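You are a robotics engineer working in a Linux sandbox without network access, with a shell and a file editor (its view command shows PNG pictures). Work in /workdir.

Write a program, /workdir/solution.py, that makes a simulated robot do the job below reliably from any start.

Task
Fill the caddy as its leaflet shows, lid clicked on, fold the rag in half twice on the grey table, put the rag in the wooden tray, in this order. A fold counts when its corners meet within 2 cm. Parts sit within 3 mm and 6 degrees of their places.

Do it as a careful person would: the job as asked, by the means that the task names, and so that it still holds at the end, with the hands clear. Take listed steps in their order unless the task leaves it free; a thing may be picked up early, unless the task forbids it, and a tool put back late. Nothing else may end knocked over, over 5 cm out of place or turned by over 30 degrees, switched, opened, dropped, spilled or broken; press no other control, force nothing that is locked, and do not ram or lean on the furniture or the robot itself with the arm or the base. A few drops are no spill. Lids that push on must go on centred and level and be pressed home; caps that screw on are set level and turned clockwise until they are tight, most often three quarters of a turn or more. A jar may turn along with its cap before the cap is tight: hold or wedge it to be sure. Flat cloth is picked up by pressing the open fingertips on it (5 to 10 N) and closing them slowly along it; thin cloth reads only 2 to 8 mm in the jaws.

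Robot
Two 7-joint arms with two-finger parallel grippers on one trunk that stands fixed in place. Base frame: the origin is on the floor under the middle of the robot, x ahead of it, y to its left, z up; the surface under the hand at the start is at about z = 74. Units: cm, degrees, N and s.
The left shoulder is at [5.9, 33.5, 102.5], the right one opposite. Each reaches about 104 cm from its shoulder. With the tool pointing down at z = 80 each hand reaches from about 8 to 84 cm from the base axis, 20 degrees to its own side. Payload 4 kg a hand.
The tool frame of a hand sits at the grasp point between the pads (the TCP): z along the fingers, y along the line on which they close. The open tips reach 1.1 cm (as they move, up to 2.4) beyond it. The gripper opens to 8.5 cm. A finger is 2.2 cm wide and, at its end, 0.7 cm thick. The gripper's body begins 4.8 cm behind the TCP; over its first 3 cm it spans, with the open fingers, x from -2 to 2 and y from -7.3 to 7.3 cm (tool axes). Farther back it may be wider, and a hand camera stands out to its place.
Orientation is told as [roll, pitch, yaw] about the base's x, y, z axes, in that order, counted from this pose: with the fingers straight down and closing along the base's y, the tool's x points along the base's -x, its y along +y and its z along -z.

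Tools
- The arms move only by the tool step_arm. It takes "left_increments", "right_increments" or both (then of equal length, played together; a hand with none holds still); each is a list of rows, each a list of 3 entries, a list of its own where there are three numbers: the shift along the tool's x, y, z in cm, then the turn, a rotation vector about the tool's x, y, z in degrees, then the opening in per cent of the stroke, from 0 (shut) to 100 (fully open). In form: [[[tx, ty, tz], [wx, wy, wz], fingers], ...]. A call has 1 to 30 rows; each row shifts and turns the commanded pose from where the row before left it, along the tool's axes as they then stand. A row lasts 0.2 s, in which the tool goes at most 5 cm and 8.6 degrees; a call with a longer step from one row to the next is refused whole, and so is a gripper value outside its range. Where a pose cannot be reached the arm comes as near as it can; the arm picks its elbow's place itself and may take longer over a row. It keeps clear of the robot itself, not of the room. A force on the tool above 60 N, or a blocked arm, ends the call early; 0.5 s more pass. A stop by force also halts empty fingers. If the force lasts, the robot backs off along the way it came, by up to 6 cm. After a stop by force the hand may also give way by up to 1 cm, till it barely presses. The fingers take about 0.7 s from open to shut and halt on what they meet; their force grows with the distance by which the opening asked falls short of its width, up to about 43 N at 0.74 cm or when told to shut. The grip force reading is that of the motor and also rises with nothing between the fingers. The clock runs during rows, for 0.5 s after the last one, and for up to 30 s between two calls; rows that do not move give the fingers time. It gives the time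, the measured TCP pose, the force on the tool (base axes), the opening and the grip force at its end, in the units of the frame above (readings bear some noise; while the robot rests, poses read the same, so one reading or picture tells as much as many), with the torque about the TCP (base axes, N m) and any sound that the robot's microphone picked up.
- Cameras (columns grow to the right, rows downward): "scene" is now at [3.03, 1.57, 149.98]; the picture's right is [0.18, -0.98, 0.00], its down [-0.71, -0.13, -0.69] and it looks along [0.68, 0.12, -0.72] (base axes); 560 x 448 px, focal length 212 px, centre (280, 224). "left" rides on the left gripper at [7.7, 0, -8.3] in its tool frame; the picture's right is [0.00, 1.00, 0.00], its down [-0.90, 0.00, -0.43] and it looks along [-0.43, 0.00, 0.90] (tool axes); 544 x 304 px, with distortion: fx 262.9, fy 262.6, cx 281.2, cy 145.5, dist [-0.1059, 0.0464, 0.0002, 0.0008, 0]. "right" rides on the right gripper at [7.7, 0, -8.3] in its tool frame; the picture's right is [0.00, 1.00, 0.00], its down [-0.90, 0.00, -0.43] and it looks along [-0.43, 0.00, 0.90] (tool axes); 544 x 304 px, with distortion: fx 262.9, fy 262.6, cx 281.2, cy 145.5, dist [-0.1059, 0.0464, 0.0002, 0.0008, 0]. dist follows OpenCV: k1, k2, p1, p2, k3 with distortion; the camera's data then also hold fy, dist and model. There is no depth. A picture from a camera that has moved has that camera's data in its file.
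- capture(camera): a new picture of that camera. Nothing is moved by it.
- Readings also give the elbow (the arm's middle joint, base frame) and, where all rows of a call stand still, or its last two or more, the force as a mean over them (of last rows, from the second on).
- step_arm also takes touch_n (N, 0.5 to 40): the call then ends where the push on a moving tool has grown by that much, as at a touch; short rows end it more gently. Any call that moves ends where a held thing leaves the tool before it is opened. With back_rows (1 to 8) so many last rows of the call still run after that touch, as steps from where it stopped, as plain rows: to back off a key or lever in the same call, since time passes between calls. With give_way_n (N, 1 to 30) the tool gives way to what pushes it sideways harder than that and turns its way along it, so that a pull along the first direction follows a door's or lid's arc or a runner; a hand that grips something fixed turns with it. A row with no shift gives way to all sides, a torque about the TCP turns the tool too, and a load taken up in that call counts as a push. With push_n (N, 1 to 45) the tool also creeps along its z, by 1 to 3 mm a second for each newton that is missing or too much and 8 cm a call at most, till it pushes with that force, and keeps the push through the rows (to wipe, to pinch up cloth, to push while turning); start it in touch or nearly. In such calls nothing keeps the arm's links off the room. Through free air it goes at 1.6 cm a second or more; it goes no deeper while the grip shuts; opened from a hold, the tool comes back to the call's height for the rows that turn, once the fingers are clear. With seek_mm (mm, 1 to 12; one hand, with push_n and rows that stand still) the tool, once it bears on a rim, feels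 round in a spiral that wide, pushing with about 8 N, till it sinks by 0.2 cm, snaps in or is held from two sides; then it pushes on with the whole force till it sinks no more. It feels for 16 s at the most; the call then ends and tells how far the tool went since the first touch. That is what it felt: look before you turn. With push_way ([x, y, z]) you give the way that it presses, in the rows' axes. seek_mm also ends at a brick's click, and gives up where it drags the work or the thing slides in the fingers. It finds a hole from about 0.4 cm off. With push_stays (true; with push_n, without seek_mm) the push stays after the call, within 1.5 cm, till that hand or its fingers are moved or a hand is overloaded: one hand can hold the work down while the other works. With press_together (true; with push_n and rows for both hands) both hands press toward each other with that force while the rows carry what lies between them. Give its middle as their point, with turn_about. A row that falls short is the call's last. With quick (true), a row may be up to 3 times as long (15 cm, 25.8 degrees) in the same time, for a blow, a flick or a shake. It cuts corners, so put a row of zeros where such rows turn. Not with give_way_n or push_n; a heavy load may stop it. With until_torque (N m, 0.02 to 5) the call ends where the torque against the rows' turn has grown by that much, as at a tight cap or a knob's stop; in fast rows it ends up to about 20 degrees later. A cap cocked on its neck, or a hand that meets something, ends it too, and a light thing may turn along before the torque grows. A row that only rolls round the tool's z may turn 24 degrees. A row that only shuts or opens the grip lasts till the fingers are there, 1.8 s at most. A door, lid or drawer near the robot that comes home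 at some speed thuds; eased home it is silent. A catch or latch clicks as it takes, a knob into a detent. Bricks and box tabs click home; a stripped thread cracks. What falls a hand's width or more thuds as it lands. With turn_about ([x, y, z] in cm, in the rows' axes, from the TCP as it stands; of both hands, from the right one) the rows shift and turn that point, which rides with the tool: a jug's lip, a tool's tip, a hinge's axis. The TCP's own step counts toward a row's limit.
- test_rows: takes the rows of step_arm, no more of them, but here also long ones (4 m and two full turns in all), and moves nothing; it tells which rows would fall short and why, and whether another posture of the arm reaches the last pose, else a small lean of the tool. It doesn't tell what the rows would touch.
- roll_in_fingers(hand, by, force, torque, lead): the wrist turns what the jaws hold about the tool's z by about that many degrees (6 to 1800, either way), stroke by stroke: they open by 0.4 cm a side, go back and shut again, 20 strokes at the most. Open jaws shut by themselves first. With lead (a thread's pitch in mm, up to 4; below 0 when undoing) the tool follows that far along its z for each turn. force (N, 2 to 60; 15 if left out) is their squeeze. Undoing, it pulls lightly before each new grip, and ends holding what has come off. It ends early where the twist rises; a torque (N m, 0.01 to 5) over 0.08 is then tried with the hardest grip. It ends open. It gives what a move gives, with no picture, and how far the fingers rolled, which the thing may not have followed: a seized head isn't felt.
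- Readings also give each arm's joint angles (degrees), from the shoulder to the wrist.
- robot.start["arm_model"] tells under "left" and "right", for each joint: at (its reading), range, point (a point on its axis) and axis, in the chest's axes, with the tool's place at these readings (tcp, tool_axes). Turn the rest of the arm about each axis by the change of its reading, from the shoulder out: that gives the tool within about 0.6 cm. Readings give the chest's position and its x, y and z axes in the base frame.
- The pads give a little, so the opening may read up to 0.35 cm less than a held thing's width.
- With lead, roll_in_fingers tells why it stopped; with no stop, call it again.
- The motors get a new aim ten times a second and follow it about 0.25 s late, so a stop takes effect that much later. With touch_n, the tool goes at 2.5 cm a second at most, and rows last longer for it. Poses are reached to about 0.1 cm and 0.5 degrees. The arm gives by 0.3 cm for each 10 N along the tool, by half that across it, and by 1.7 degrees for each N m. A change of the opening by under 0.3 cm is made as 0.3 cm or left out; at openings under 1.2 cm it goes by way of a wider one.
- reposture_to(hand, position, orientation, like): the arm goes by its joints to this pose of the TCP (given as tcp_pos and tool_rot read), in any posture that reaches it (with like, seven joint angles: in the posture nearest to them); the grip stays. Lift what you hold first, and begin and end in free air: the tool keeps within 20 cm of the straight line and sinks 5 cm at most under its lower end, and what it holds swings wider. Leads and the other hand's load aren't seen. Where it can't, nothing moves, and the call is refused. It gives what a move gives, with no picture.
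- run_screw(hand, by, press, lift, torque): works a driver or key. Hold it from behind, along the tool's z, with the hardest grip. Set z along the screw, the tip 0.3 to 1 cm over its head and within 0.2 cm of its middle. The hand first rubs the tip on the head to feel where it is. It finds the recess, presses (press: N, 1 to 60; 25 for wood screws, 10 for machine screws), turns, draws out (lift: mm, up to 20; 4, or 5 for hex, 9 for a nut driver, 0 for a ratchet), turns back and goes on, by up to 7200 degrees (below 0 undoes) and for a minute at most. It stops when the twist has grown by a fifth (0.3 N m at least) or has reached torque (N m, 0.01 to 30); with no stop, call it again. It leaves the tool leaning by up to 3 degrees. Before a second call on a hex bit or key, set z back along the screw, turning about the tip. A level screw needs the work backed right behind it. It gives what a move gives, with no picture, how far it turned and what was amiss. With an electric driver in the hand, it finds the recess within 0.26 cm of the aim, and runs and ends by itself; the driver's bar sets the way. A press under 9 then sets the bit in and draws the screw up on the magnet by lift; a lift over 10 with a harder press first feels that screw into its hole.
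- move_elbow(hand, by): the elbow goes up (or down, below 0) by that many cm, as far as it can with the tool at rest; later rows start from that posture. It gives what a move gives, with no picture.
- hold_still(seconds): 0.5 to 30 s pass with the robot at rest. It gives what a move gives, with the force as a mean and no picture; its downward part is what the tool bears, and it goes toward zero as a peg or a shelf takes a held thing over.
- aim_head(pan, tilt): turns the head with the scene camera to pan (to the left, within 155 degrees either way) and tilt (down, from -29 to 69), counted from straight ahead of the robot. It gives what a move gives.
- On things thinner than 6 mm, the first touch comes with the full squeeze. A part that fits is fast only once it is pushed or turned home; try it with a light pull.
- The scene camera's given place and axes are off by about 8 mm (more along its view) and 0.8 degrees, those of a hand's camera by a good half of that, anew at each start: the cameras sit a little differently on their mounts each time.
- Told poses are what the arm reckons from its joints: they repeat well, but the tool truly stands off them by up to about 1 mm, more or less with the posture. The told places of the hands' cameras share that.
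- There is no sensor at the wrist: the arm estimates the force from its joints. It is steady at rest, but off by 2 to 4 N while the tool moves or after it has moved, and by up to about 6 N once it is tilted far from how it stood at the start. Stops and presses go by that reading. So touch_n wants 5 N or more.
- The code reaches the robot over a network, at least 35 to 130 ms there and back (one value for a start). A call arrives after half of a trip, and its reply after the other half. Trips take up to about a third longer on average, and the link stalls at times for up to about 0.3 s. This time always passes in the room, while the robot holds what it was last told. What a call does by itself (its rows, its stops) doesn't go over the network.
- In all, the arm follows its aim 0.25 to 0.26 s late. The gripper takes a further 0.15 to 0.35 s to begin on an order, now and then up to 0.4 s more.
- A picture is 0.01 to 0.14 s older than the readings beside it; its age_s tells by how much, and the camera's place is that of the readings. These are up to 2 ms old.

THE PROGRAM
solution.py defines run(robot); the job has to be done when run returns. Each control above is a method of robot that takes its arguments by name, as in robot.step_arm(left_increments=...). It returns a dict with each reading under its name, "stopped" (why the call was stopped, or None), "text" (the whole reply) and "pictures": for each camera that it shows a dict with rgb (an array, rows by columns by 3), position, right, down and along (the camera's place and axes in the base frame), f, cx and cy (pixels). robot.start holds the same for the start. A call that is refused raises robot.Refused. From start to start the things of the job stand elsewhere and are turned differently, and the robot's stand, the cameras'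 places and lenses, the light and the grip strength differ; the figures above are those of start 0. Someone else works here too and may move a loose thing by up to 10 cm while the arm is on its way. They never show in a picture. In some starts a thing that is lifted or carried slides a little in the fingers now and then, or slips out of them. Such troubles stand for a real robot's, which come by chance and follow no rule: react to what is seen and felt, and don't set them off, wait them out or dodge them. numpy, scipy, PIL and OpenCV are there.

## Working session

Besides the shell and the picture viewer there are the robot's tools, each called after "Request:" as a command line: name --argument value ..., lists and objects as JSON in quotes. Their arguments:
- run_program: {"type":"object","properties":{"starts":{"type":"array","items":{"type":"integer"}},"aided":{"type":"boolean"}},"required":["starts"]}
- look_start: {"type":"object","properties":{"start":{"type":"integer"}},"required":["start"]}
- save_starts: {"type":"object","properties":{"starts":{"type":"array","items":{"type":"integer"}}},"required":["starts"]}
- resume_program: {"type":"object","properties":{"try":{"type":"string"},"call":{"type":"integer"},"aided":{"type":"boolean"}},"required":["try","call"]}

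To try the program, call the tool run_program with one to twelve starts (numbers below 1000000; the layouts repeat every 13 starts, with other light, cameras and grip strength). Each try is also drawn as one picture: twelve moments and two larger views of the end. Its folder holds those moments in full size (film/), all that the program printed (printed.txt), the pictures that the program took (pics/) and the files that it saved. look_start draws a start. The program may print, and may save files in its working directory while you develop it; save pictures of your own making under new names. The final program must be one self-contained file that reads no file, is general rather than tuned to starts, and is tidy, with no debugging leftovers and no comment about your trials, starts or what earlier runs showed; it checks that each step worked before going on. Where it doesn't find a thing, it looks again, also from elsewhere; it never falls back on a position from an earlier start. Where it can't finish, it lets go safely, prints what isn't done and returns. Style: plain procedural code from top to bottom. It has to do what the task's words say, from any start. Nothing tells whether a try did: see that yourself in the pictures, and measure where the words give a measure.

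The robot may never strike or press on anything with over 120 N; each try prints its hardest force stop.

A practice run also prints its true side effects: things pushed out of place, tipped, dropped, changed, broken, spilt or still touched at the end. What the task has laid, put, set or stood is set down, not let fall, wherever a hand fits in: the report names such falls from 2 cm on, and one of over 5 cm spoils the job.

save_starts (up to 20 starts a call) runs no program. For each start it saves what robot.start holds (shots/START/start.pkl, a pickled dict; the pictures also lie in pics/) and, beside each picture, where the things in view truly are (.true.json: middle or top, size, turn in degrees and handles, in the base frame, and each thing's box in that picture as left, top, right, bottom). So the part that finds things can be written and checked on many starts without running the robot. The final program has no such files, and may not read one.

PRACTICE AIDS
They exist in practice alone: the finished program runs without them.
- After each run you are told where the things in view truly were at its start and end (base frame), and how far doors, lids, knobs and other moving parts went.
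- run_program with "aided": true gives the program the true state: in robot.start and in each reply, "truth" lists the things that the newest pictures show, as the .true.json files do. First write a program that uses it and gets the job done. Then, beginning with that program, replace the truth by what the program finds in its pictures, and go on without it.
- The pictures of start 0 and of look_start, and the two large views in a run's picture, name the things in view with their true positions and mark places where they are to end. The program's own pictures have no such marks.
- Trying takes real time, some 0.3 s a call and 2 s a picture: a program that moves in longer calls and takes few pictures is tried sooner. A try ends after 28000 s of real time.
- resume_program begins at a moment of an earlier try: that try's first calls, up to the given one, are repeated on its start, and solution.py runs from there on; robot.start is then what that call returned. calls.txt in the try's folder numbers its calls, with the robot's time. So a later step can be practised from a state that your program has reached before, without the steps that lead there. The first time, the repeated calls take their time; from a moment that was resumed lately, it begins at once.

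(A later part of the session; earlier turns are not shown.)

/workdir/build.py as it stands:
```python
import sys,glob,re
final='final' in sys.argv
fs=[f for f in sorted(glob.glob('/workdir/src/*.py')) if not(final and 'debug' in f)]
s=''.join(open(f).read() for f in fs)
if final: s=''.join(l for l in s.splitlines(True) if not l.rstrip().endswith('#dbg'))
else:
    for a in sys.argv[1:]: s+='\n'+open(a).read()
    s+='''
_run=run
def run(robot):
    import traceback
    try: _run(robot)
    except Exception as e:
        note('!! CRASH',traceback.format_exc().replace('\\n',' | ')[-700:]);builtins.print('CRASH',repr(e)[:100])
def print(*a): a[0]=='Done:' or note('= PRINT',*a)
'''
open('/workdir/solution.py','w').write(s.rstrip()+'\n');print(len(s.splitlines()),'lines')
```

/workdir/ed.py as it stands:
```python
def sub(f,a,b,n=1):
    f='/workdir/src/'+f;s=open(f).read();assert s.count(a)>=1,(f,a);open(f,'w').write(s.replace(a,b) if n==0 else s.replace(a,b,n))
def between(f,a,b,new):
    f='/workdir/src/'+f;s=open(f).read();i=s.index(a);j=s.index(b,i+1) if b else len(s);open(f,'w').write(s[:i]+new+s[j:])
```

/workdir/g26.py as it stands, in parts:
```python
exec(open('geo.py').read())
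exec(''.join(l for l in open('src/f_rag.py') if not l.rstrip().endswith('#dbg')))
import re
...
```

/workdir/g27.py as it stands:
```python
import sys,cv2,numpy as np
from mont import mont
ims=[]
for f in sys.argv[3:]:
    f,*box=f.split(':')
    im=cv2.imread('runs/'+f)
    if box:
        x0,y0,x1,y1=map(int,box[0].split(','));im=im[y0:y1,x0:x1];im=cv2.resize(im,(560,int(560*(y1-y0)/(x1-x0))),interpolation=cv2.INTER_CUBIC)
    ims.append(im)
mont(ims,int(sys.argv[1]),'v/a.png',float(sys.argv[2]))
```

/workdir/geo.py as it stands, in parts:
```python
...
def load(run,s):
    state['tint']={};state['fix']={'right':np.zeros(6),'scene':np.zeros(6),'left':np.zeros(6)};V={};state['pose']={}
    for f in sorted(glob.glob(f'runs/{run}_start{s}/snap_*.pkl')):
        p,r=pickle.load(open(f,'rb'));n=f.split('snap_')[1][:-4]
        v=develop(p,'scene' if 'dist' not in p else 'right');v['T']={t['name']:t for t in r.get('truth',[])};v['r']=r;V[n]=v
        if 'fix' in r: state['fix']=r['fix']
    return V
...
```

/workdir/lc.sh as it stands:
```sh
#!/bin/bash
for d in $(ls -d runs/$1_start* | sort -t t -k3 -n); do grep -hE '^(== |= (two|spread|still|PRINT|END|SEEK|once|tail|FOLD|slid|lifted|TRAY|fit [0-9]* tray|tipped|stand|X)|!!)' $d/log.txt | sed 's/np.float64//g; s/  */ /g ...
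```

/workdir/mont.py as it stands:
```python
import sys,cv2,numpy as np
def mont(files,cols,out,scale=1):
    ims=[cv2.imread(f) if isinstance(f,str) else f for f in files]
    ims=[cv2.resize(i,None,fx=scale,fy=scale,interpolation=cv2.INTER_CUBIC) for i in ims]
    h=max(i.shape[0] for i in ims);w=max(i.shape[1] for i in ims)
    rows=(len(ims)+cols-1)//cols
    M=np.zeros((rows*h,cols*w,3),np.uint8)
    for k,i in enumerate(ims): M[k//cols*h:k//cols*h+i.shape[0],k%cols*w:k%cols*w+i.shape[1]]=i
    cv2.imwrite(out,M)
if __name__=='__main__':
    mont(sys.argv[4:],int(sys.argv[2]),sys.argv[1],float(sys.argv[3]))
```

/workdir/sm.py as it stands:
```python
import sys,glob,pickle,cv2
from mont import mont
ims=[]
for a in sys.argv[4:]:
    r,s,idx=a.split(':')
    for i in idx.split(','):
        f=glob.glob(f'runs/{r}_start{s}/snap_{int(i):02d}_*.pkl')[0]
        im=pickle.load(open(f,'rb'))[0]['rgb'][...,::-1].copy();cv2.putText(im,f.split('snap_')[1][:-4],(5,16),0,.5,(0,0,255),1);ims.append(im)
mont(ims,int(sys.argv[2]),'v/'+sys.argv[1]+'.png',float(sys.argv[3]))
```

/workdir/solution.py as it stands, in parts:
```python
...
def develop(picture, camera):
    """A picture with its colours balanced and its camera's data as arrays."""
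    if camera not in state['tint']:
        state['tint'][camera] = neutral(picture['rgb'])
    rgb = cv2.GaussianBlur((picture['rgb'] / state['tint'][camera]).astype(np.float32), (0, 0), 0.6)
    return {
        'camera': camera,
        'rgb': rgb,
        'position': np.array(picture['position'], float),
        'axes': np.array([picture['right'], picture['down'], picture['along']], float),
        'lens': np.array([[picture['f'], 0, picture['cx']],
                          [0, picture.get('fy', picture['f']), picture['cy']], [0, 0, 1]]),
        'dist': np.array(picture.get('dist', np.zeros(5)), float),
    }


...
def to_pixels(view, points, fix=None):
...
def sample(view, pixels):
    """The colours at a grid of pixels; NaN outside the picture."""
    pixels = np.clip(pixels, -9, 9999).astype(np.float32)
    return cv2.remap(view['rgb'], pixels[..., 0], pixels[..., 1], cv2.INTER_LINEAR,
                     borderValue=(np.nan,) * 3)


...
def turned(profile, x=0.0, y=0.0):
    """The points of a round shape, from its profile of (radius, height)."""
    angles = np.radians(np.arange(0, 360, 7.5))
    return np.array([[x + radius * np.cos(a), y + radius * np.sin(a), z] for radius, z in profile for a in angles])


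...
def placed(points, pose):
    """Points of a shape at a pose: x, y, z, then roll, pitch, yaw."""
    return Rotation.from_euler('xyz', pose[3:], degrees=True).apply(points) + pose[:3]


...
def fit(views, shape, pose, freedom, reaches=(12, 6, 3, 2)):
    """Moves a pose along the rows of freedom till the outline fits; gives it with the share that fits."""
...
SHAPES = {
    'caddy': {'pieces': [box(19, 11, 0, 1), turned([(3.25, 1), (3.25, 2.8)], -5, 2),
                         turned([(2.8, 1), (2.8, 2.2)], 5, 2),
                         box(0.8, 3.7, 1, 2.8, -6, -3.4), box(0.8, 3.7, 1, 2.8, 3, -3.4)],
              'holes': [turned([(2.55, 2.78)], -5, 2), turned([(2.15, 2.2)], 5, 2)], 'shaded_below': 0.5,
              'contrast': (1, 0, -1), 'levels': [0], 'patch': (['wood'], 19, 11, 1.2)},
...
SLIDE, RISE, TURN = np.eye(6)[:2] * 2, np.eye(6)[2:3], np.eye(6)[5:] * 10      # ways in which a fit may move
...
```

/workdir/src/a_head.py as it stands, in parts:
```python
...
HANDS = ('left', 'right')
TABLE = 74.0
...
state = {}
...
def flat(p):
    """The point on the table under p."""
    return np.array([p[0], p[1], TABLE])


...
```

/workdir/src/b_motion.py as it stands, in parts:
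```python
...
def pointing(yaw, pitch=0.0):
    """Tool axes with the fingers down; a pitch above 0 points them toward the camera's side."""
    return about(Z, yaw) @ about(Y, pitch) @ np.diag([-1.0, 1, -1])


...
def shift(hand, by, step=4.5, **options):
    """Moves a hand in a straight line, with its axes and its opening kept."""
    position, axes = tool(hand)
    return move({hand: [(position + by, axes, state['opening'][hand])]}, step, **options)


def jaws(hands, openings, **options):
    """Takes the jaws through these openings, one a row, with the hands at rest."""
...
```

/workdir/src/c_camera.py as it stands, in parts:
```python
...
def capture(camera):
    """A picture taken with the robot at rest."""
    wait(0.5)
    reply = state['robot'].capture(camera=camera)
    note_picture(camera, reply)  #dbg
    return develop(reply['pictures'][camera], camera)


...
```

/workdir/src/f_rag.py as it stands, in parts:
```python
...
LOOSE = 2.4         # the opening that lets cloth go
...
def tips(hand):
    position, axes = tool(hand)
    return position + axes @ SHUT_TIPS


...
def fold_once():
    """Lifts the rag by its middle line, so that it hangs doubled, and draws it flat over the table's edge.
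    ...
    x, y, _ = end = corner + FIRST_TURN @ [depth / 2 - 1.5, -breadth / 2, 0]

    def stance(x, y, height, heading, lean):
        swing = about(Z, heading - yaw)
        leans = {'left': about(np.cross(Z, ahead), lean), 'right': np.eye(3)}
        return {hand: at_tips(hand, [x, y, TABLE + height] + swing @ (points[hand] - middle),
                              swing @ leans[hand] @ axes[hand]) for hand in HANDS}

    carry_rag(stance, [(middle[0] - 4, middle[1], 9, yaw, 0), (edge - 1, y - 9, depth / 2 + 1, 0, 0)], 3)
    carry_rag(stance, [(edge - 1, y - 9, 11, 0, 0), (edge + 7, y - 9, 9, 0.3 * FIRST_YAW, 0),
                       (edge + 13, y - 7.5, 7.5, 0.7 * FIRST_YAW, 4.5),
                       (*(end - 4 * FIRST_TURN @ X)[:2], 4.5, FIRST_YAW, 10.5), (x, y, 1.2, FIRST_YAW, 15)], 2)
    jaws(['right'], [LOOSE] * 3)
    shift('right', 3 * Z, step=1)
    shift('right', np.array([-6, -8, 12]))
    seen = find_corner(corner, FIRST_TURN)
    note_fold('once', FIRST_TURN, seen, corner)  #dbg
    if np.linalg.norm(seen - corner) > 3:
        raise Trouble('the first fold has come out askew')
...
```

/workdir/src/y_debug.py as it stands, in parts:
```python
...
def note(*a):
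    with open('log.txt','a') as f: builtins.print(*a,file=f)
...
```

View /workdir/v/a.png

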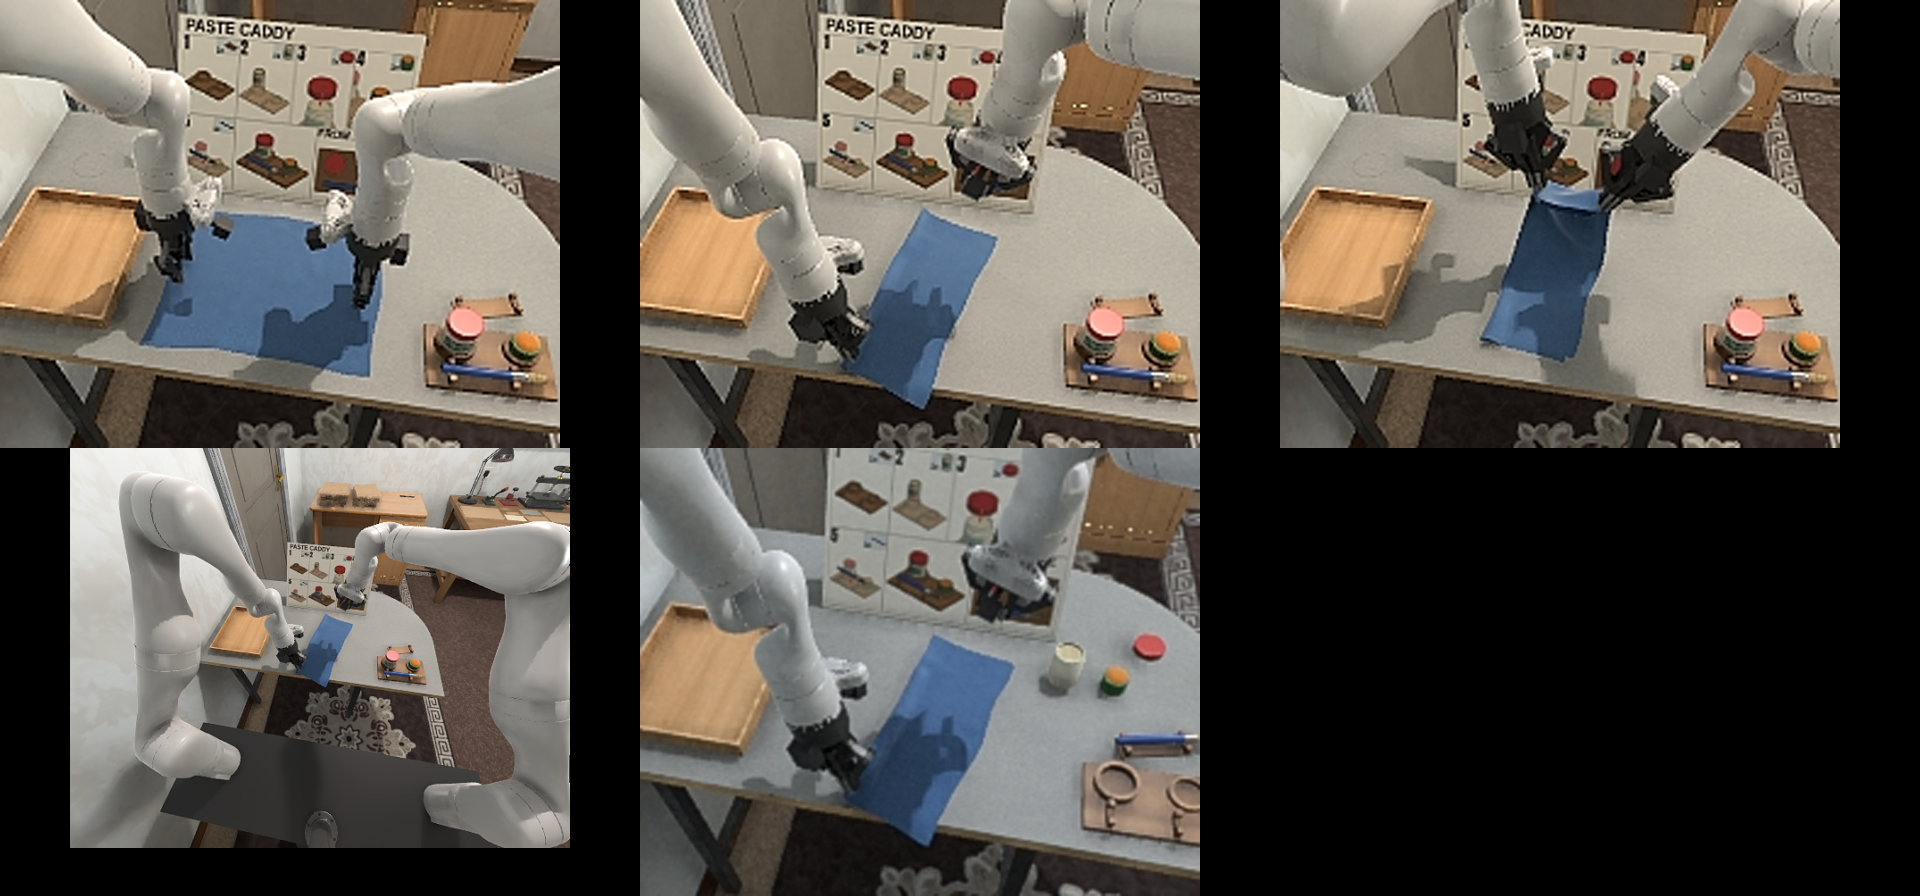

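```bash
cd /workdir && python3 - <<'E'
import pickle,numpy as np,glob
for d in ('043_start91','041_start78'):
  for f in sorted(glob.glob(f'runs/{d}/snap_*'))[-6:]:
    r=pickle.load(open(f,'rb'))[1];t={t['name']:t for t in r['truth']}['rag'];print(f[5:],t['own_corners'],t['top_z'],t.get('size'),t['centre'])
print(t)
E
grep -B7 '= once' runs/041_start78/log.txt | sed 's/  */ /g; s/ J\[[^]]*\]//g' | cut -c1-200; rm -f v/a.png; python3 g27.py 3 1 043_start91/pics/215_scene.png:240,165,320,255 043_start91/pics/223_scene.png:240,185,320,265 043_start91/pics/$(ls runs/043_start91/pics | grep left.png | tail -1):190,30,370,190
```

```text
043_start91/snap_35_find_corner.pkl [[37.4, 5.1, 72.3], [72.1, -3.4, 74.1], [72.7, -1.8, 74.1], [38.0, 7.4, 73.0]] 76.4 None [56.8, 8.3, 74.3]
043_start91/snap_36_find_corner.pkl [[62.4, 2.0, 91.3], [45.4, 4.7, 74.1], [44.4, 6.1, 74.2], [62.9, 3.3, 88.9]] 91.5 None [59.6, 9.9, 79.7]
043_start91/snap_37_check_folded.pkl [[44.5, 4.5, 74.5], [45.4, 4.7, 74.1], [44.3, 6.1, 74.1], [45.0, 6.6, 74.3]] 77.0 None [54.0, 11.5, 74.6]
043_start91/snap_38_find_corner.pkl [[36.9, 4.6, 72.3], [37.9, 4.5, 72.8], [37.1, 6.0, 72.4], [37.3, 6.6, 72.7]] 76.9 None [46.2, 11.3, 74.5]
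043_start91/snap_39_put_in_tray.pkl [[42.3, 13.5, 95.0], [44.0, 14.0, 94.7], [42.7, 14.8, 93.8], [42.8, 15.1, 93.6]] 95.4 None [51.2, 17.5, 89.6]
043_start91/snap_40_look_with_left.pkl [[49.0, 39.2, 74.8], [50.1, 39.7, 74.6], [49.1, 40.8, 74.7], [49.1, 41.3, 74.9]] 77.3 None [58.3, 46.4, 75.1]
041_start78/snap_11_find_corner.pkl [[37.2, 5.2, 73.0], [72.1, -3.2, 74.3], [72.8, -2.8, 74.1], [37.9, 5.6, 73.1]] 76.4 None [56.8, 7.8, 74.3]
041_start78/snap_12_find_corner.pkl [[63.1, 2.0, 91.6], [45.0, 5.5, 74.1], [44.4, 5.9, 74.2], [63.6, 2.3, 90.9]] 91.6 None [59.7, 10.0, 79.7]
041_start78/snap_13_check_folded.pkl [[44.3, 5.0, 74.5], [45.1, 5.3, 74.1], [44.4, 5.6, 74.2], [44.9, 5.5, 74.4]] 76.8 None [53.8, 11.7, 74.5]
041_start78/snap_14_find_corner.pkl [[37.1, 4.5, 73.8], [38.1, 4.7, 73.5], [37.5, 5.1, 73.5], [37.9, 5.0, 73.8]] 76.8 None [46.8, 11.1, 74.5]
041_start78/snap_15_put_in_tray.pkl [[43.6, 14.0, 95.3], [44.7, 14.3, 94.5], [43.9, 14.5, 94.4], [44.3, 14.4, 94.6]] 95.3 None [52.3, 18.0, 90.0]
041_start78/snap_16_look_with_left.pkl [[50.3, 39.3, 74.9], [51.0, 39.7, 74.6], [50.4, 40.1, 74.7], [50.8, 40.0, 74.8]] 78.0 None [59.6, 46.2, 75.1]
{'name': 'rag', 'centre': [59.6, 46.2, 75.1], 'corners': [[68.6, 52.1, 75.3], [51.6, 54.6, 74.6], [50.3, 39.3, 74.9], [66.3, 38.7, 75.8]], 'top_z': 78.0, 'own_corners': [[50.3, 39.3, 74.9], [51.0, 39.7, 74.6], [50.4, 40.1, 74.7], [50.8, 40.0, 74.8]], 'lies_open': 0.24}
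 t=83.9 {'push_n': 7} | l [59.17 25.83 76.58] [-0.4 -0.1 88.2] F[-1.2 1.7 7.8] w0.23 | r [58.92 -4.24 76.54] [0.5 0.5 -91.5] F[-0.1 0.1 6.5] w0.23 
 t=86.7 | l [38.9 19.85 92.07] [0.1 0.3 89.7] F[0.3 -1.2 1.3] w0.23 | r [39.48 -10.54 91.7] [-0.5 -0.2 -89.9] F[0.7 0.9 -1.2] w0.23 
 t=92.5 | l [43.27 17.74 77.47] [15.0 0.0 165.3] F[0.4 -0.9 0.5] w0.23 | r [71.89 9.21 77.57] [13.9 -12.3 -16.8] F[0.2 1.8 -0.7] w0.23 
 t=94.3 | r [71.97 9.17 77.51] [13.9 -12.3 -16.7] F[1.3 -0.3 -2.5] w2.44 
 t=95.8 | r [71.93 9.16 80.52] [13.9 -12.3 -16.7] F[0.7 0.6 -3.0] w2.44 
 t=97.9 | r [65.95 1.17 92.46] [13.8 -12.3 -16.7] F[2.2 0.3 -2.2] w2.44 
 picture 11 find_corner
= once w 0.23 2.44 seen [-0.7 0.2] true [0.1 0.4] 03 [-0.6 -0.6] 12 [-0.6 -0.6]
```

View /workdir/v/a.png

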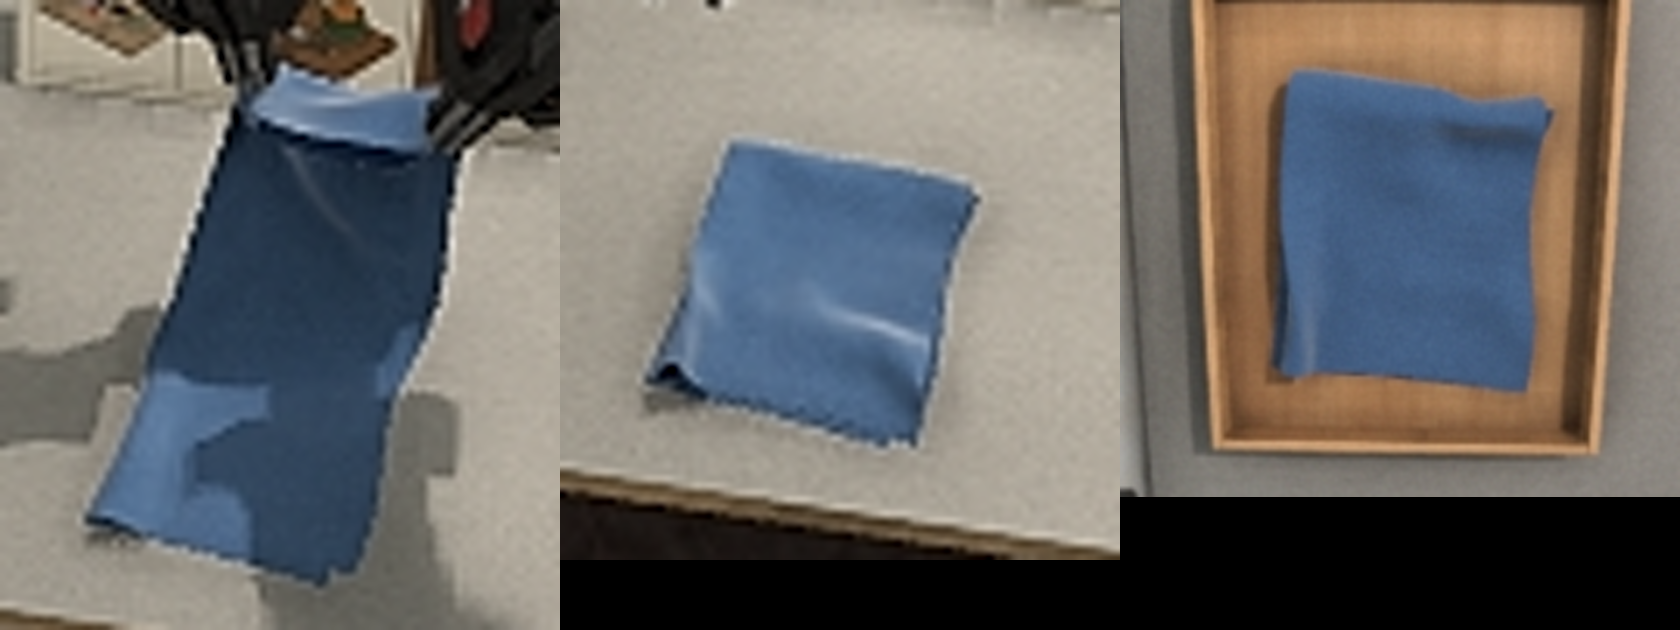

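```bash
cd /workdir && python3 - <<'E'
from ed import *
f='f_rag.py'
sub(f,"(edge - 1, y - 9, depth / 2 + 1, 0, 0)], 3)\n","(edge - 1, y - 9, depth / 2 + 1, 0, 0)], 3)\n    peek('hang', np.eye(3), np.r_[edge, 0, TABLE])  #dbg\n")
E
cat > x6.py <<'E'
def peek(tag,turn,origin):
    if tag!='hang': return
    r=state['robot'].capture(camera='scene');t={t['name']:t for t in r.get('truth',[])}.get('rag')
    if t:
        c=(np.array(t['own_corners'])-origin);note('= X',tag,*c[:,[0,2]].round(1),round(t['top_z']-74,1))
def install(name): pass
def note_end(): pass
def fold_again():
    jaws(['left'],[LOOSE]*3);shift('left',10*Z)
def put_in_tray(): pass
E
python3 build.py x6.py && python3 mock2.py 4 | tail -1; grep -n "capture\|pinch\|step_arm" runs/043_start91/calls.txt | sed -n '150,175p' | cut -c1-140
```

```text
1524 lines
mock ok 4 36.5 []
194:194 362.3 s step_arm
196:196 363.5 s capture
197:197 366.4 s step_arm
198:198 370.1 s step_arm
199:199 371.9 s step_arm
200:200 374.4 s step_arm
201:201 377.2 s step_arm
202:202 378.4 s step_arm
203:203 380.2 s step_arm
204:204 382.4 s step_arm
205:205 386.3 s step_arm
206:206 387.9 s step_arm
207:207 390.7 s step_arm
209:209 391.9 s capture
210:210 399.3 s step_arm
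211:211 400.7 s step_arm
212:212 403.7 s step_arm
213:213 405.9 s step_arm
214:214 407.5 s step_arm
216:216 414.6 s step_arm
218:218 415.8 s capture
```

Request:
run_program --starts '[91,78]' --aided true

```text
start 91: the program ran to its end; ended at 112 s after 48 calls; force stops 0; side effects: none; picture: runs/044_start91/film.png
truly, at the start (base frame, cm): paste caddy middle [49.2, -24.7, 75.4], turned -88.0 degrees; paste jar middle [71.3, -11.2, 77.0], turned 64.0 degrees; sponge damper middle [70.8, -19.3, 75.7], turned -79.0 degrees; round brush middle [60.2, -26.8, 75.9], turned -76.0 degrees; jar lid middle [80.4, -25.3, 74.7], turned -108.0 degrees; rag middle [59.5, 10.2, 74.1], its own corners [[44.0, 29.0, 74.1], [44.1, -7.2, 74.1], [74.1, -8.0, 74.1], [74.0, 28.2, 74.3]], 100% lying open; grey table top [70.3, 11.0, 74.0], turned -90.0 degrees; wooden tray top [59.3, 46.5, 74.5], turned -90.0 degrees; brush rest middle [59.7, -25.4, 74.9], turned -76.0 degrees; wooden tray middle [59.3, 46.5, 75.5], turned -90.0 degrees; leaflet middle [88.9, 11.3, 87.3], turned -91.0 degrees
truly, at the end (base frame, cm): paste caddy middle [49.2, -24.7, 75.4], turned -88.0 degrees; paste jar middle [71.3, -11.2, 77.0], turned 64.0 degrees; sponge damper middle [70.8, -19.3, 75.7], turned -79.0 degrees; round brush middle [60.2, -26.8, 75.9], turned -76.0 degrees; jar lid middle [80.4, -25.3, 74.7], turned -108.0 degrees; rag middle [56.7, 7.9, 74.2], its own corners [[37.3, 4.9, 73.0], [72.0, -3.0, 74.3], [72.8, -2.7, 74.1], [37.8, 5.7, 73.1]], 53% lying open; grey table top [70.3, 11.0, 74.0], turned -90.0 degrees; wooden tray top [59.3, 46.5, 74.5], turned -90.0 degrees; brush rest middle [59.7, -25.4, 74.9], turned -76.0 degrees

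start 78: the program ran to its end; ended at 108 s after 48 calls; force stops 0; side effects: none; picture: runs/044_start78/film.png
truly, at the start (base frame, cm): paste caddy middle [49.2, -24.7, 75.4], turned -88.0 degrees; paste jar middle [71.3, -11.2, 77.0], turned 64.0 degrees; sponge damper middle [70.8, -19.3, 75.7], turned -79.0 degrees; round brush middle [60.2, -26.9, 75.9], turned -76.0 degrees; jar lid middle [80.4, -25.3, 74.7], turned -108.0 degrees; rag middle [59.5, 10.2, 74.1], its own corners [[44.0, 29.0, 74.1], [44.1, -7.2, 74.1], [74.1, -8.0, 74.1], [74.0, 28.2, 74.3]], 100% lying open; grey table top [70.3, 11.0, 74.0], turned -90.0 degrees; wooden tray top [59.3, 46.5, 74.5], turned -90.0 degrees; brush rest middle [59.7, -25.4, 74.9], turned -76.0 degrees; wooden tray middle [59.3, 46.5, 75.5], turned -90.0 degrees; leaflet middle [88.9, 11.3, 87.3], turned -91.0 degrees
truly, at the end (base frame, cm): paste caddy middle [49.2, -24.7, 75.4], turned -88.0 degrees; paste jar middle [71.3, -11.2, 77.0], turned 64.0 degrees; sponge damper middle [70.8, -19.3, 75.7], turned -79.0 degrees; round brush middle [60.2, -26.9, 75.9], turned -76.0 degrees; jar lid middle [80.4, -25.3, 74.7], turned -108.0 degrees; rag middle [56.9, 7.8, 74.2], its own corners [[37.3, 4.9, 73.2], [72.3, -2.9, 74.3], [73.2, -2.6, 74.1], [38.1, 5.0, 73.3]], 53% lying open; grey table top [70.3, 11.0, 74.0], turned -90.0 degrees; wooden tray top [59.3, 46.5, 74.5], turned -90.0 degrees; brush rest middle [59.7, -25.4, 74.9], turned -76.0 degrees
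```

```bash
cd /workdir && ./lc.sh 044 200 | grep -E '==|X hang|once'; awk '$2>275 && $2<310' runs/043_start91/calls.txt; cat > x7.py <<'E'
def peek(tag,turn,origin):
    for cam in ('scene',):
        r=state['robot'].capture(camera=cam);t={t['name']:t for t in r.get('truth',[])}.get('rag')
        if t:
            c=(np.array(t['own_corners'])-origin);note('= X',tag,*c.round(1),round(t['top_z']-74,1))
_carry=carry_rag
def carry_rag(stance,stations,step):
    for s in stations:
        _carry(stance,[s],step);peek(str(np.round(s,1)),0,np.r_[40.3,0,74])
def pinch_sides():
    corners=np.array([[44.4, 28.6, 74], [44.2, -7.0, 74], [73.9, -8.1, 74], [74.1, 27.7, 74]])
    peek('pinched',0,np.r_[40.3,0,74])
    state['robot'].capture(camera='left');state['robot'].capture(camera='right')
    return corners,{h:flat(tips(h)) for h in HANDS},{'left':pointing(88),'right':pointing(268.2)}
def run(robot):
    state.update(robot=robot, reply=robot.start, opening={hand: 0 for hand in HANDS}, tint={}, pose={},
                 fix={camera: np.zeros(6) for camera in HANDS + ('scene',)}, seated=[], taken=None, snapped=False,edge=40.38)
    note('== start')
    fold_once()
E
python3 build.py x7.py
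```

```text
== start 78
= X hang [-2. 2.1] [-0.6 1.8] [-0.3 2. ] [-0.4 2.2] 16.8
= once w 0.23 2.39 seen [-0.5 0. ] true [0.3 0. ] 03 [-0.8 -0.3] 12 [-0.8 -0.5]
== start 91
= X hang [-1.6 2.2] [-1.2 2. ] [-1. 2.1] [-0.3 2.5] 16.9
= once w 0.23 2.37 seen [-0.4 -0.1] true [0.1 0.3] 03 [-0.4 -0.9] 12 [-0.7 -0.5]
159 277.1 s reposture_to
160 279.6 s step_arm
161 280.6 s hold_still
162 280.8 s capture
163 282.2 s step_arm
164 292.8 s step_arm
165 295.8 s step_arm
166 301.8 s step_arm
167 303.7 s step_arm
168 305.1 s step_arm
169 307.3 s step_arm
170 308.4 s hold_still
171 308.5 s capture
1533 lines
```

Request:
resume_program --try "043_start91" --call 164 --aided true

```text
start 91: the program ran to its end; ended at 313 s after 23 calls; force stops 0; side effects: paste rag is still touched; picture: runs/045_start91/film.png
truly, at the start (base frame, cm): paste caddy middle [49.2, -24.7, 75.4], turned -88.0 degrees; paste jar middle [71.3, -11.2, 77.0], turned 64.0 degrees; sponge damper middle [70.8, -19.3, 75.7], turned -79.0 degrees; round brush middle [60.2, -26.8, 75.9], turned -76.0 degrees; jar lid middle [80.4, -25.3, 74.7], turned -108.0 degrees; rag middle [59.5, 10.2, 74.1], its own corners [[44.0, 29.0, 74.1], [44.1, -7.2, 74.1], [74.1, -8.0, 74.1], [74.0, 28.2, 74.3]], 100% lying open; grey table top [70.3, 11.0, 74.0], turned -90.0 degrees; wooden tray top [59.3, 46.5, 74.5], turned -90.0 degrees; brush rest middle [59.7, -25.4, 74.9], turned -76.0 degrees; wooden tray middle [59.3, 46.5, 75.5], turned -90.0 degrees; leaflet middle [88.9, 11.3, 87.3], turned -91.0 degrees
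truly, at the end (base frame, cm): paste caddy middle [49.4, -24.8, 75.4], turned -88.0 degrees; paste jar middle [51.3, -19.7, 78.0], turned -89.0 degrees; sponge damper middle [51.6, -29.6, 76.7], turned -37.0 degrees; round brush middle [46.1, -24.8, 76.6], turned -88.0 degrees; jar lid middle [51.3, -19.7, 80.8], turned -102.0 degrees; rag middle [56.9, 8.0, 74.3], its own corners [[37.2, 4.9, 73.2], [72.4, -2.7, 74.3], [73.3, -2.3, 74.1], [38.1, 5.2, 73.3]], 52% lying open; grey table top [70.3, 11.0, 74.0], turned -90.0 degrees; wooden tray top [59.3, 46.5, 74.5], turned -90.0 degrees; leaflet middle [88.9, 11.3, 87.3], turned -91.0 degrees; brush rest middle [59.7, -25.4, 74.9], turned -76.0 degrees; wooden tray middle [59.3, 46.5, 75.5], turned -90.0 degrees
```

```bash
cd /workdir && grep -E '^=' runs/045_start91/log.txt | sed 's/  */ /g; s/\[ /[/g'; cat > x7.py <<'E'
def peek(tag,turn,origin): pass
def peek2(tag,origin=np.r_[40.3,0,74]):
    r=state['robot'].capture(camera='scene');t={t['name']:t for t in r.get('truth',[])}.get('rag')
    if t:
        c=(np.array(t['own_corners'])-origin);note('= X',tag,r.get('clock'),*c.round(1),round(t['top_z']-74,1))
def run(robot):
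    state.update(robot=robot, reply=robot.start)
    note('== start')
    for i in range(14): peek2(i)
E
python3 build.py x7.py
```

```text
== start
= X pinched [5.8 29.2 0.1] [5.5 -7.1 0.1] [32. -8. 0.1] [31.8 28.3 0.3] 1.6
= X [54.9 10.3 9. -1.9 0. ] [6.8 29.4 0.1] [5.9 -6.9 0.1] [22.3 -8. 0.1] [22.6 28.3 0.3] 10.0
= X [39.4 4.3 15.9 0. 0. ] [-2.8 23.1 2.8] [-0.9 -13. 2.4] [-0.4 -13.9 2.5] [-0.6 22.1 2.9] 17.3
= X hang [-1.6 23.2 2.7] [-0.6 -13. 2.4] [-0.3 -13.8 2.5] [-0.3 22.1 2.9] 17.3
= X [39.4 4.3 11. 0. 0. ] [-2.1 23.2 -2.3] [-0.7 -13. -2.5] [-0.1 -13.9 -2.4] [-0.2 22.2 -2.1] 12.4
= X [47.4 4.3 9. 22.5 0. ] [-1.4 19.5 -4. ] [6.7 -14.7 0.3] [7.2 -15.2 0.1] [-0.9 18.4 -4.4] 10.5
= X [53.4 5.8 7.5 52.5 4.5] [-4.7 11.1 -4.1] [21.1 -12. 0.3] [21.9 -12.3 0.1] [-2.5 11.3 -4.5] 8.8
= X [57. 9.4 4.5 75. 10.5] [-3.1 5.1 -1.6] [30.9 -4.5 0.3] [31.7 -4.5 0.1] [-2.5 5.9 -1.4] 6.4
= X [58. 13.3 1.2 75. 15. ] [-3. 4.9 -0.5] [32.4 -2.5 0.3] [33.2 -2.1 0.1] [-2.2 5.2 -0.6] 3.2
= once w 0.23 2.41 seen [-0.4 -0.5] true [0.2 0.1] 03 [-0.8 -0.5] 12 [-0.8 -0.6]
1523 lines
```

Request:
resume_program --try "043_start91" --call 165 --aided true

```text
start 91: the program ran to its end; ended at 298 s after 14 calls; force stops 0; side effects: paste rag is still touched; picture: runs/046_start91/film.png
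truly, at the start (base frame, cm): paste caddy middle [49.2, -24.7, 75.4], turned -88.0 degrees; paste jar middle [71.3, -11.2, 77.0], turned 64.0 degrees; sponge damper middle [70.8, -19.3, 75.7], turned -79.0 degrees; round brush middle [60.2, -26.8, 75.9], turned -76.0 degrees; jar lid middle [80.4, -25.3, 74.7], turned -108.0 degrees; rag middle [59.5, 10.2, 74.1], its own corners [[44.0, 29.0, 74.1], [44.1, -7.2, 74.1], [74.1, -8.0, 74.1], [74.0, 28.2, 74.3]], 100% lying open; grey table top [70.3, 11.0, 74.0], turned -90.0 degrees; wooden tray top [59.3, 46.5, 74.5], turned -90.0 degrees; brush rest middle [59.7, -25.4, 74.9], turned -76.0 degrees; wooden tray middle [59.3, 46.5, 75.5], turned -90.0 degrees; leaflet middle [88.9, 11.3, 87.3], turned -91.0 degrees
truly, at the end (base frame, cm): paste caddy middle [49.4, -24.8, 75.4], turned -88.0 degrees; paste jar middle [51.3, -19.7, 78.0], turned -89.0 degrees; sponge damper middle [51.6, -29.6, 76.7], turned -37.0 degrees; round brush middle [46.1, -24.8, 76.6], turned -88.0 degrees; jar lid middle [51.3, -19.7, 80.8], turned -102.0 degrees; rag middle [39.5, 4.3, 83.2], its own corners [[38.7, 23.3, 76.3], [39.2, -12.9, 76.0], [39.9, -13.7, 76.1], [40.6, 21.8, 76.4]], 9% lying open; grey table top [70.3, 11.0, 74.0], turned -90.0 degrees; wooden tray top [59.3, 46.5, 74.5], turned -90.0 degrees; brush rest middle [59.7, -25.4, 74.9], turned -76.0 degrees; wooden tray middle [59.3, 46.5, 75.5], turned -90.0 degrees
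```

```bash
cd /workdir && grep -E '^=' runs/046_start91/log.txt | sed 's/  */ /g; s/\[ /[/g'; tail -3 runs/046_start91/calls.txt
```

```text
== start
= X 0 None [-1.3 23.3 2.3] [-0.8 -12.9 2. ] [0.1 -13.7 2.1] [0.7 21.8 2.4] 16.9
= X 1 None [-1.7 23.3 2.3] [-1.2 -12.9 2. ] [-0.6 -13.7 2.1] [0.5 21.8 2.4] 16.9
= X 2 None [-1.8 23.3 2.3] [-1.3 -12.9 2. ] [-0.8 -13.7 2.1] [0. 21.8 2.4] 16.9
= X 3 None [-1.9 23.3 2.3] [-1.1 -12.9 2. ] [-0.5 -13.7 2.1] [0. 21.8 2.4] 16.9
= X 4 None [-1.7 23.3 2.3] [-0.8 -12.9 2. ] [-0.1 -13.7 2.1] [0.3 21.8 2.4] 16.9
= X 5 None [-1.4 23.3 2.3] [-0.8 -12.9 2. ] [-0.1 -13.7 2.1] [0.5 21.8 2.4] 16.9
= X 6 None [-1.5 23.3 2.3] [-1. -12.9 2. ] [-0.4 -13.7 2.1] [0.4 21.8 2.4] 16.9
= X 7 None [-1.6 23.3 2.3] [-1.2 -12.9 2. ] [-0.6 -13.7 2.1] [0.3 21.8 2.4] 16.9
= X 8 None [-1.7 23.3 2.3] [-1.2 -12.9 2. ] [-0.6 -13.7 2.1] [0.2 21.8 2.4] 16.9
= X 9 None [-1.7 23.3 2.3] [-1.1 -12.9 2. ] [-0.4 -13.7 2.1] [0.2 21.8 2.4] 16.9
= X 10 None [-1.7 23.3 2.3] [-0.9 -12.9 2. ] [-0.3 -13.7 2.1] [0.2 21.8 2.4] 16.9
= X 11 None [-1.6 23.3 2.3] [-0.9 -12.9 2. ] [-0.2 -13.7 2.1] [0.3 21.8 2.4] 16.9
= X 12 None [-1.6 23.3 2.3] [-0.9 -12.9 2. ] [-0.3 -13.7 2.1] [0.4 21.8 2.4] 16.9
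= X 13 None [-1.6 23.3 2.3] [-1. -12.9 2. ] [-0.4 -13.7 2.1] [0.4 21.8 2.4] 16.9
177 297.3 s capture
178 297.4 s capture
179 297.5 s capture
```

```bash
cd /workdir && python3 - <<'E'
from ed import *
f='f_rag.py'
sub(f,"(edge - 1, y - 9, depth / 2 + 1, 0, 0)], 3)","(edge - 2.7, y - 9, depth / 2 + 1, 0, 0)], 3)")
sub(f,"[(edge - 1, y - 9, 11, 0, 0),","[(edge - 2.7, y - 9, 11, 0, 0),")
E
for s in 86 99; do sed -n '/= check jar/,$p' runs/043_start$s/log.txt | sed 's/  */ /g' | cut -c1-190 | head -14; done;  sed -n '/= fit 19 lid/,$p' runs/043_start86/log.txt | sed 's/  */ /g' | cut -c1-420 | head -9; python3 - <<'E'
import pickle,glob
for s in (86,99):
  last=None
  for f in sorted(glob.glob(f'/workdir/runs/043_start{s}/snap_*')):
    r=pickle.load(open(f,'rb'))[1];t={t['name']:t for t in r['truth']}.get('jar lid')
    if t and t['centre']!=last: print(f[-30:],t['centre'],t['tilt']);last=t['centre']
E
```

```text
= check jar [0.04 0.06 0. ] -3.3
= plan lid [ -1.32 180. 20. 170. ]
 t=100.6 | r [80.69 -22.68 87.81] [-0.2 19.9 179.9] F[0.8 0.6 0.0] w7.25 J[13 56 10 51 -6 54 -6] 
 picture 14 hover_over
= fit 14 lid 0.98 err [-0.11 0.11 0. ] -16.0
 t=103.1 | r [83.86 -22.71 79.27] [-0.2 20.0 179.9] F[0.4 1.3 0.3] w7.25 J[11 66 9 44 -7 50 -6] 
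 t=104.9 {'touch_n': 8} | r [84.69 -22.76 76.97] [0.6 20.1 -179.8] F[-0.5 0.1 4.4] w7.27 J[12 70 10 41 -7 50 -6] 
 t=107.7 | r [84.6 -23.05 77.51] [1.3 20.2 -179.8] F[-6.3 -2.2 10.5] w3.79 J[12 69 10 42 -6 50 -7] 
= PRINT Trying again: the jaws missed the lid
 t=110.3 | r [84.65 -23.03 77.48] [1.3 20.2 -179.8] F[-0.6 0.8 -1.0] w5.83 J[12 69 10 42 -6 50 -7] 
 t=111.9 | r [82.85 -22.74 83.21] [0.4 19.8 -179.7] F[0.8 1.1 -2.0] w5.83 J[12 62 9 46 -6 53 -6] 
 t=115.5 | r [43.6 -33.7 104.19] [0.1 10.1 179.7] F[1.7 -1.0 0.2] w5.83 J[7 3 9 105 -1 62 2] 
 picture 15 find_caddy_again
= fit 15 caddy 0.85 err [-0.05 0.1 0. ] 0.3
= check jar [ 0.09 -0.01 0. ] 0.4
= plan lid [ -1.58 180. 20. 170. ]
 t=145.7 | r [80.8 -22.65 88.01] [-0.2 19.8 179.8] F[-1.0 -1.4 0.0] w7.23 J[14 56 13 50 -10 54 -4] 
 picture 21 hover_over
= fit 21 lid 0.98 err [-0.07 -0.04 0. ] -16.0
 t=148.5 | r [83.81 -22.59 79.09] [-0.1 19.9 180.0] F[-0.5 -0.5 -0.3] w7.23 J[12 67 12 44 -10 50 -4] 
 t=150.3 {'touch_n': 8} | r [84.83 -22.48 77.12] [-0.5 20.2 180.0] F[-2.7 -1.7 5.0] w7.28 J[12 70 12 41 -10 50 -4] 
 t=151.2 {'touch_n': 8} | r [84.79 -22.4 77.1] [-0.3 20.6 179.7] F[-1.6 -1.4 7.8] w7.36 J[12 69 12 42 -10 49 -5] 
= PRINT Trying again: the fingers met something beside the lid
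 t=153.5 | r [84.8 -22.44 77.08] [-0.3 20.6 179.7] F[0.2 -2.1 -0.2] w8.53 J[12 69 12 42 -10 49 -5] 
 t=155.1 | r [82.89 -22.47 82.99] [0.3 20.1 179.9] F[-0.5 0.2 -0.7] w8.53 J[13 62 12 46 -9 52 -5] 
 t=158.1 | r [43.63 -33.64 104.4] [0.0 10.3 179.6] F[0.7 0.8 0.5] w8.53 J[11 3 13 105 -1 62 2] 
 picture 22 find_caddy_again
= fit 22 caddy 0.86 err [-0.08 -0.12 0. ] -0.3
= fit 19 lid 0.98 err [-0.16 -0.03 0. ] -13.0
 t=140.1 | r [85.57 -28.12 78.96] [-0.3 26.0 -150.3] F[0.0 1.7 -2.3] w7.25 J[-5 68 -11 45 -5 46 36] 
 t=142.0 {'touch_n': 8} | r [86.66 -27.46 76.77] [0.1 25.9 -149.8] F[1.1 0.7 -1.2] w7.25 J[-4 72 -11 40 -5 46 36] 
 t=145.0 | r [86.66 -27.48 76.8] [0.1 25.9 -149.8] F[1.0 0.7 -1.2] w5.16 J[-4 71 -11 41 -5 46 36] 
 t=146.2 | r [86.59 -27.46 77.99] [0.1 25.9 -149.8] F[0.7 0.8 -0.9] w5.16 J[-4 70 -11 40 -5 47 35] 
!! t=152.3 | r [40.45 -35.61 85.29] [0.1 25.3 163.6] F[1.4 1.0 -1.3] w5.16 J[4 16 2 145 -59 -9 41] ['right hand out of reach, approached as far as the arm can: row 23 (row 23: joint 4 at its end (1 is at the shoulder); short by 1.0 cm and 1.']
= PRINT Trying again: a pose is out of reach
 t=159.3 | r [86.71 -27.63 89.3] [0.1 26.1 -150.4] F[0.8 0.7 0.4] w5.16 J[8 66 39 35 -54 67 47] 
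 t=165.9 {'touch_n': 6} | r [86.81 -27.59 77.27] [0.1 26.1 -150.4] F[0.7 1.1 0.1] w5.16 J[9 73 36 42 -58 56 54] 
6/snap_01_find_rag_roughly.pkl [85.3, -22.6, 74.7] 0
6/snap_15_find_caddy_again.pkl [87.4, -27.1, 74.7] 0
6/snap_20_find_caddy_again.pkl [87.6, -27.1, 74.7] 0
6/snap_25_find_caddy_again.pkl [87.8, -27.2, 74.7] 0
6/snap_30_find_caddy_again.pkl [88.1, -27.2, 74.7] 0
6/snap_35_find_caddy_again.pkl [88.3, -27.3, 74.7] 0
6/snap_40_find_caddy_again.pkl [60.6, -34.1, 75.0] 174
43_start86/snap_45_line_up.pkl [38.7, -37.7, 83.6] 173
3_start86/snap_46_set_down.pkl [44.1, -38.6, 81.7] 178
43_start86/snap_47_line_up.pkl [38.7, -37.7, 83.1] 179
3_start86/snap_48_set_down.pkl [44.3, -38.7, 81.7] 179
43_start86/snap_49_line_up.pkl [38.8, -37.8, 83.1] 179
3_start86/snap_50_set_down.pkl [44.1, -38.7, 81.7] 179
ns/043_start86/snap_51_run.pkl [60.7, -34.1, 75.0] 174
9/snap_01_find_rag_roughly.pkl [85.3, -22.6, 74.7] 0
9/snap_22_find_caddy_again.pkl [82.4, -17.1, 74.7] 0
43_start99/snap_27_line_up.pkl [37.5, -37.3, 83.3] 0
tart99/snap_28_is_in_place.pkl [44.3, -38.7, 80.8] 0
```

```bash
cd /workdir && rm -f v/a.png; python3 sm.py a 3 1 043:86:41,42,43,44,39,36
```

```text
(no output)
```

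View /workdir/v/a.png

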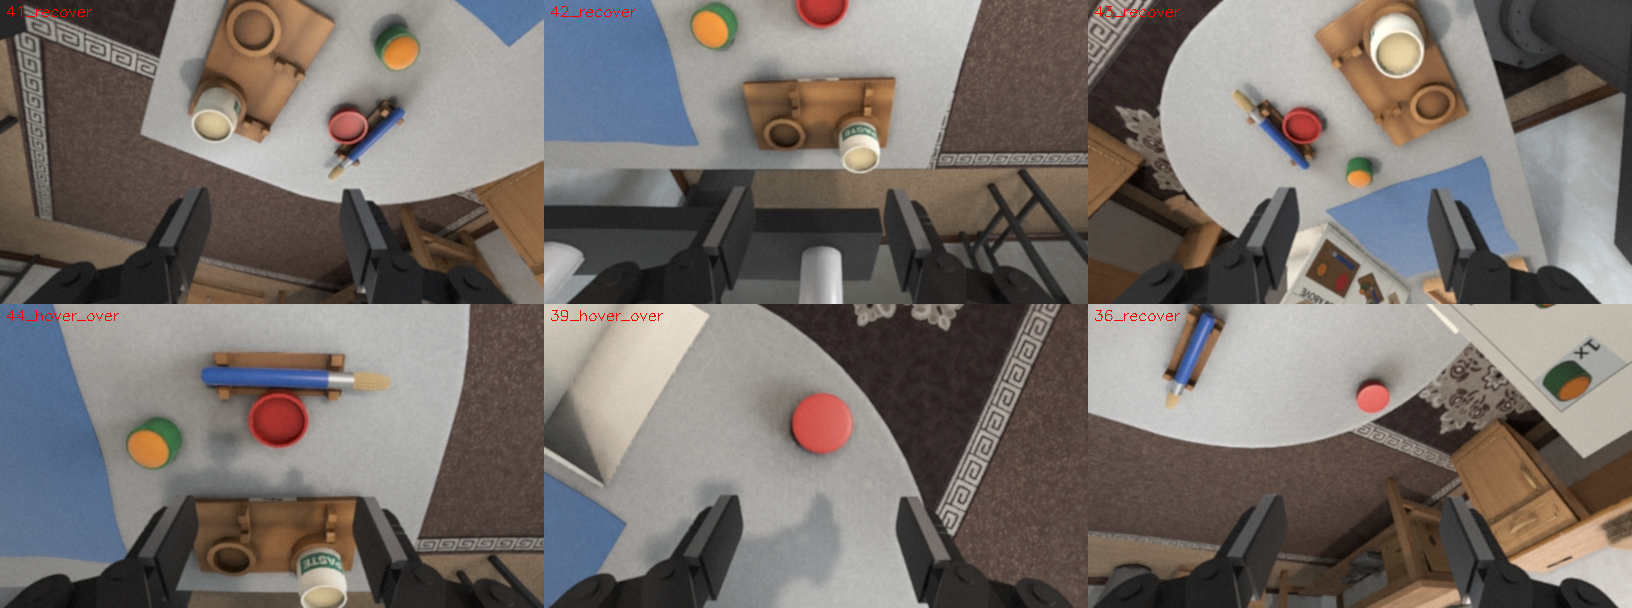

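```bash
cd /workdir && python3 build.py >/dev/null && cat > g29.py <<'E'
import sys,glob,pickle,numpy as np
import solution as S
from solution import *
S.note=lambda *a:None
out={0:[],1:[]}
for f in sorted(glob.glob('runs/03[4-8]_*/snap_*')+glob.glob('runs/043_*/snap_*')):
    if not any(k in f for k in ('recover','hover_over','calibrate')): continue
    p,r=pickle.load(open(f,'rb'));t={t['name']:t for t in r.get('truth',[])}.get('jar lid')
    if not t or 10<t['tilt']<170 or 'fix' not in r: continue
    state.update(tint={},fix=r['fix']);v=develop(p,'right')
    c=np.array(t['centre']);px=to_pixels(v,c)
    if not(30<px[0]<510 and 25<px[1]<170) or np.linalg.norm(v['position']-c)>45: continue
    pose=fit([v],SHAPES['lid'],np.r_[c-[0,0,.7],0,0,0],SLIDE,(6,3,2))[0]
    face=placed(turned([(r,1.4) for r in (0.9,1.3,1.7,2.1)]),pose)
    L=np.log(sample(v,to_pixels(v,face)[None])[0]+10)
    if not np.isfinite(L).all(): continue
    out[int(t['tilt']>90)].append((L[:,0].std().round(3),np.abs(np.diff(L[:,0].reshape(4,-1),axis=0)).mean().round(3),f[5:]))
for k in out:
    a=np.array([o[:2] for o in out[k]]);print(k,len(a),np.percentile(a,[0,50,95,100],axis=0).T.round(3).tolist())
    print(*sorted(out[k],key=lambda o:o[1]*(1 if k else -1))[:6],sep='\n')
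E
python3 g29.py 2>&1 | sed 's/np.float32//g'
```

```text
Traceback (most recent call last):
  File "/workdir/g29.py", line 20, in <module>
    print(*sorted(out[k],key=lambda o:o[1]*(1 if k else -1))[:6],sep='\n')
    ~~~~~^^^^^^^^^^^^^^^^^^^^^^^^^^^^^^^^^^^^^^^^^^^^^^^^^^^^^^^^^^^^^^^^^
TypeError: print() got an unexpected keyword argument 'sep'
```

```bash
cd /workdir && sed -i 's/^S.note=.*/from builtins import print/' g29.py && python3 g29.py 2>&1 | sed 's/np.float32//g'; rm -f log.txt
```

```text
0 141 [[0.001, 0.011, 0.131, 0.225], [0.001, 0.006, 0.024, 0.056]]
((0.14), (0.056), '038_start71/snap_14_hover_over.pkl')
((0.089), (0.038), '043_start92/snap_25_hover_over.pkl')
((0.069), (0.029), '034_start55/snap_10_hover_over.pkl')
((0.126), (0.028), '038_start63/snap_24_hover_over.pkl')
((0.159), (0.027), '034_start58/snap_14_hover_over.pkl')
((0.074), (0.026), '035_start52/snap_20_recover.pkl')
1 3 [[0.144, 0.212, 0.252, 0.257], [0.1, 0.153, 0.183, 0.186]]
((0.144), (0.1), '043_start86/snap_44_hover_over.pkl')
((0.212), (0.153), '043_start86/snap_43_recover.pkl')
((0.257), (0.186), '043_start86/snap_41_recover.pkl')
```

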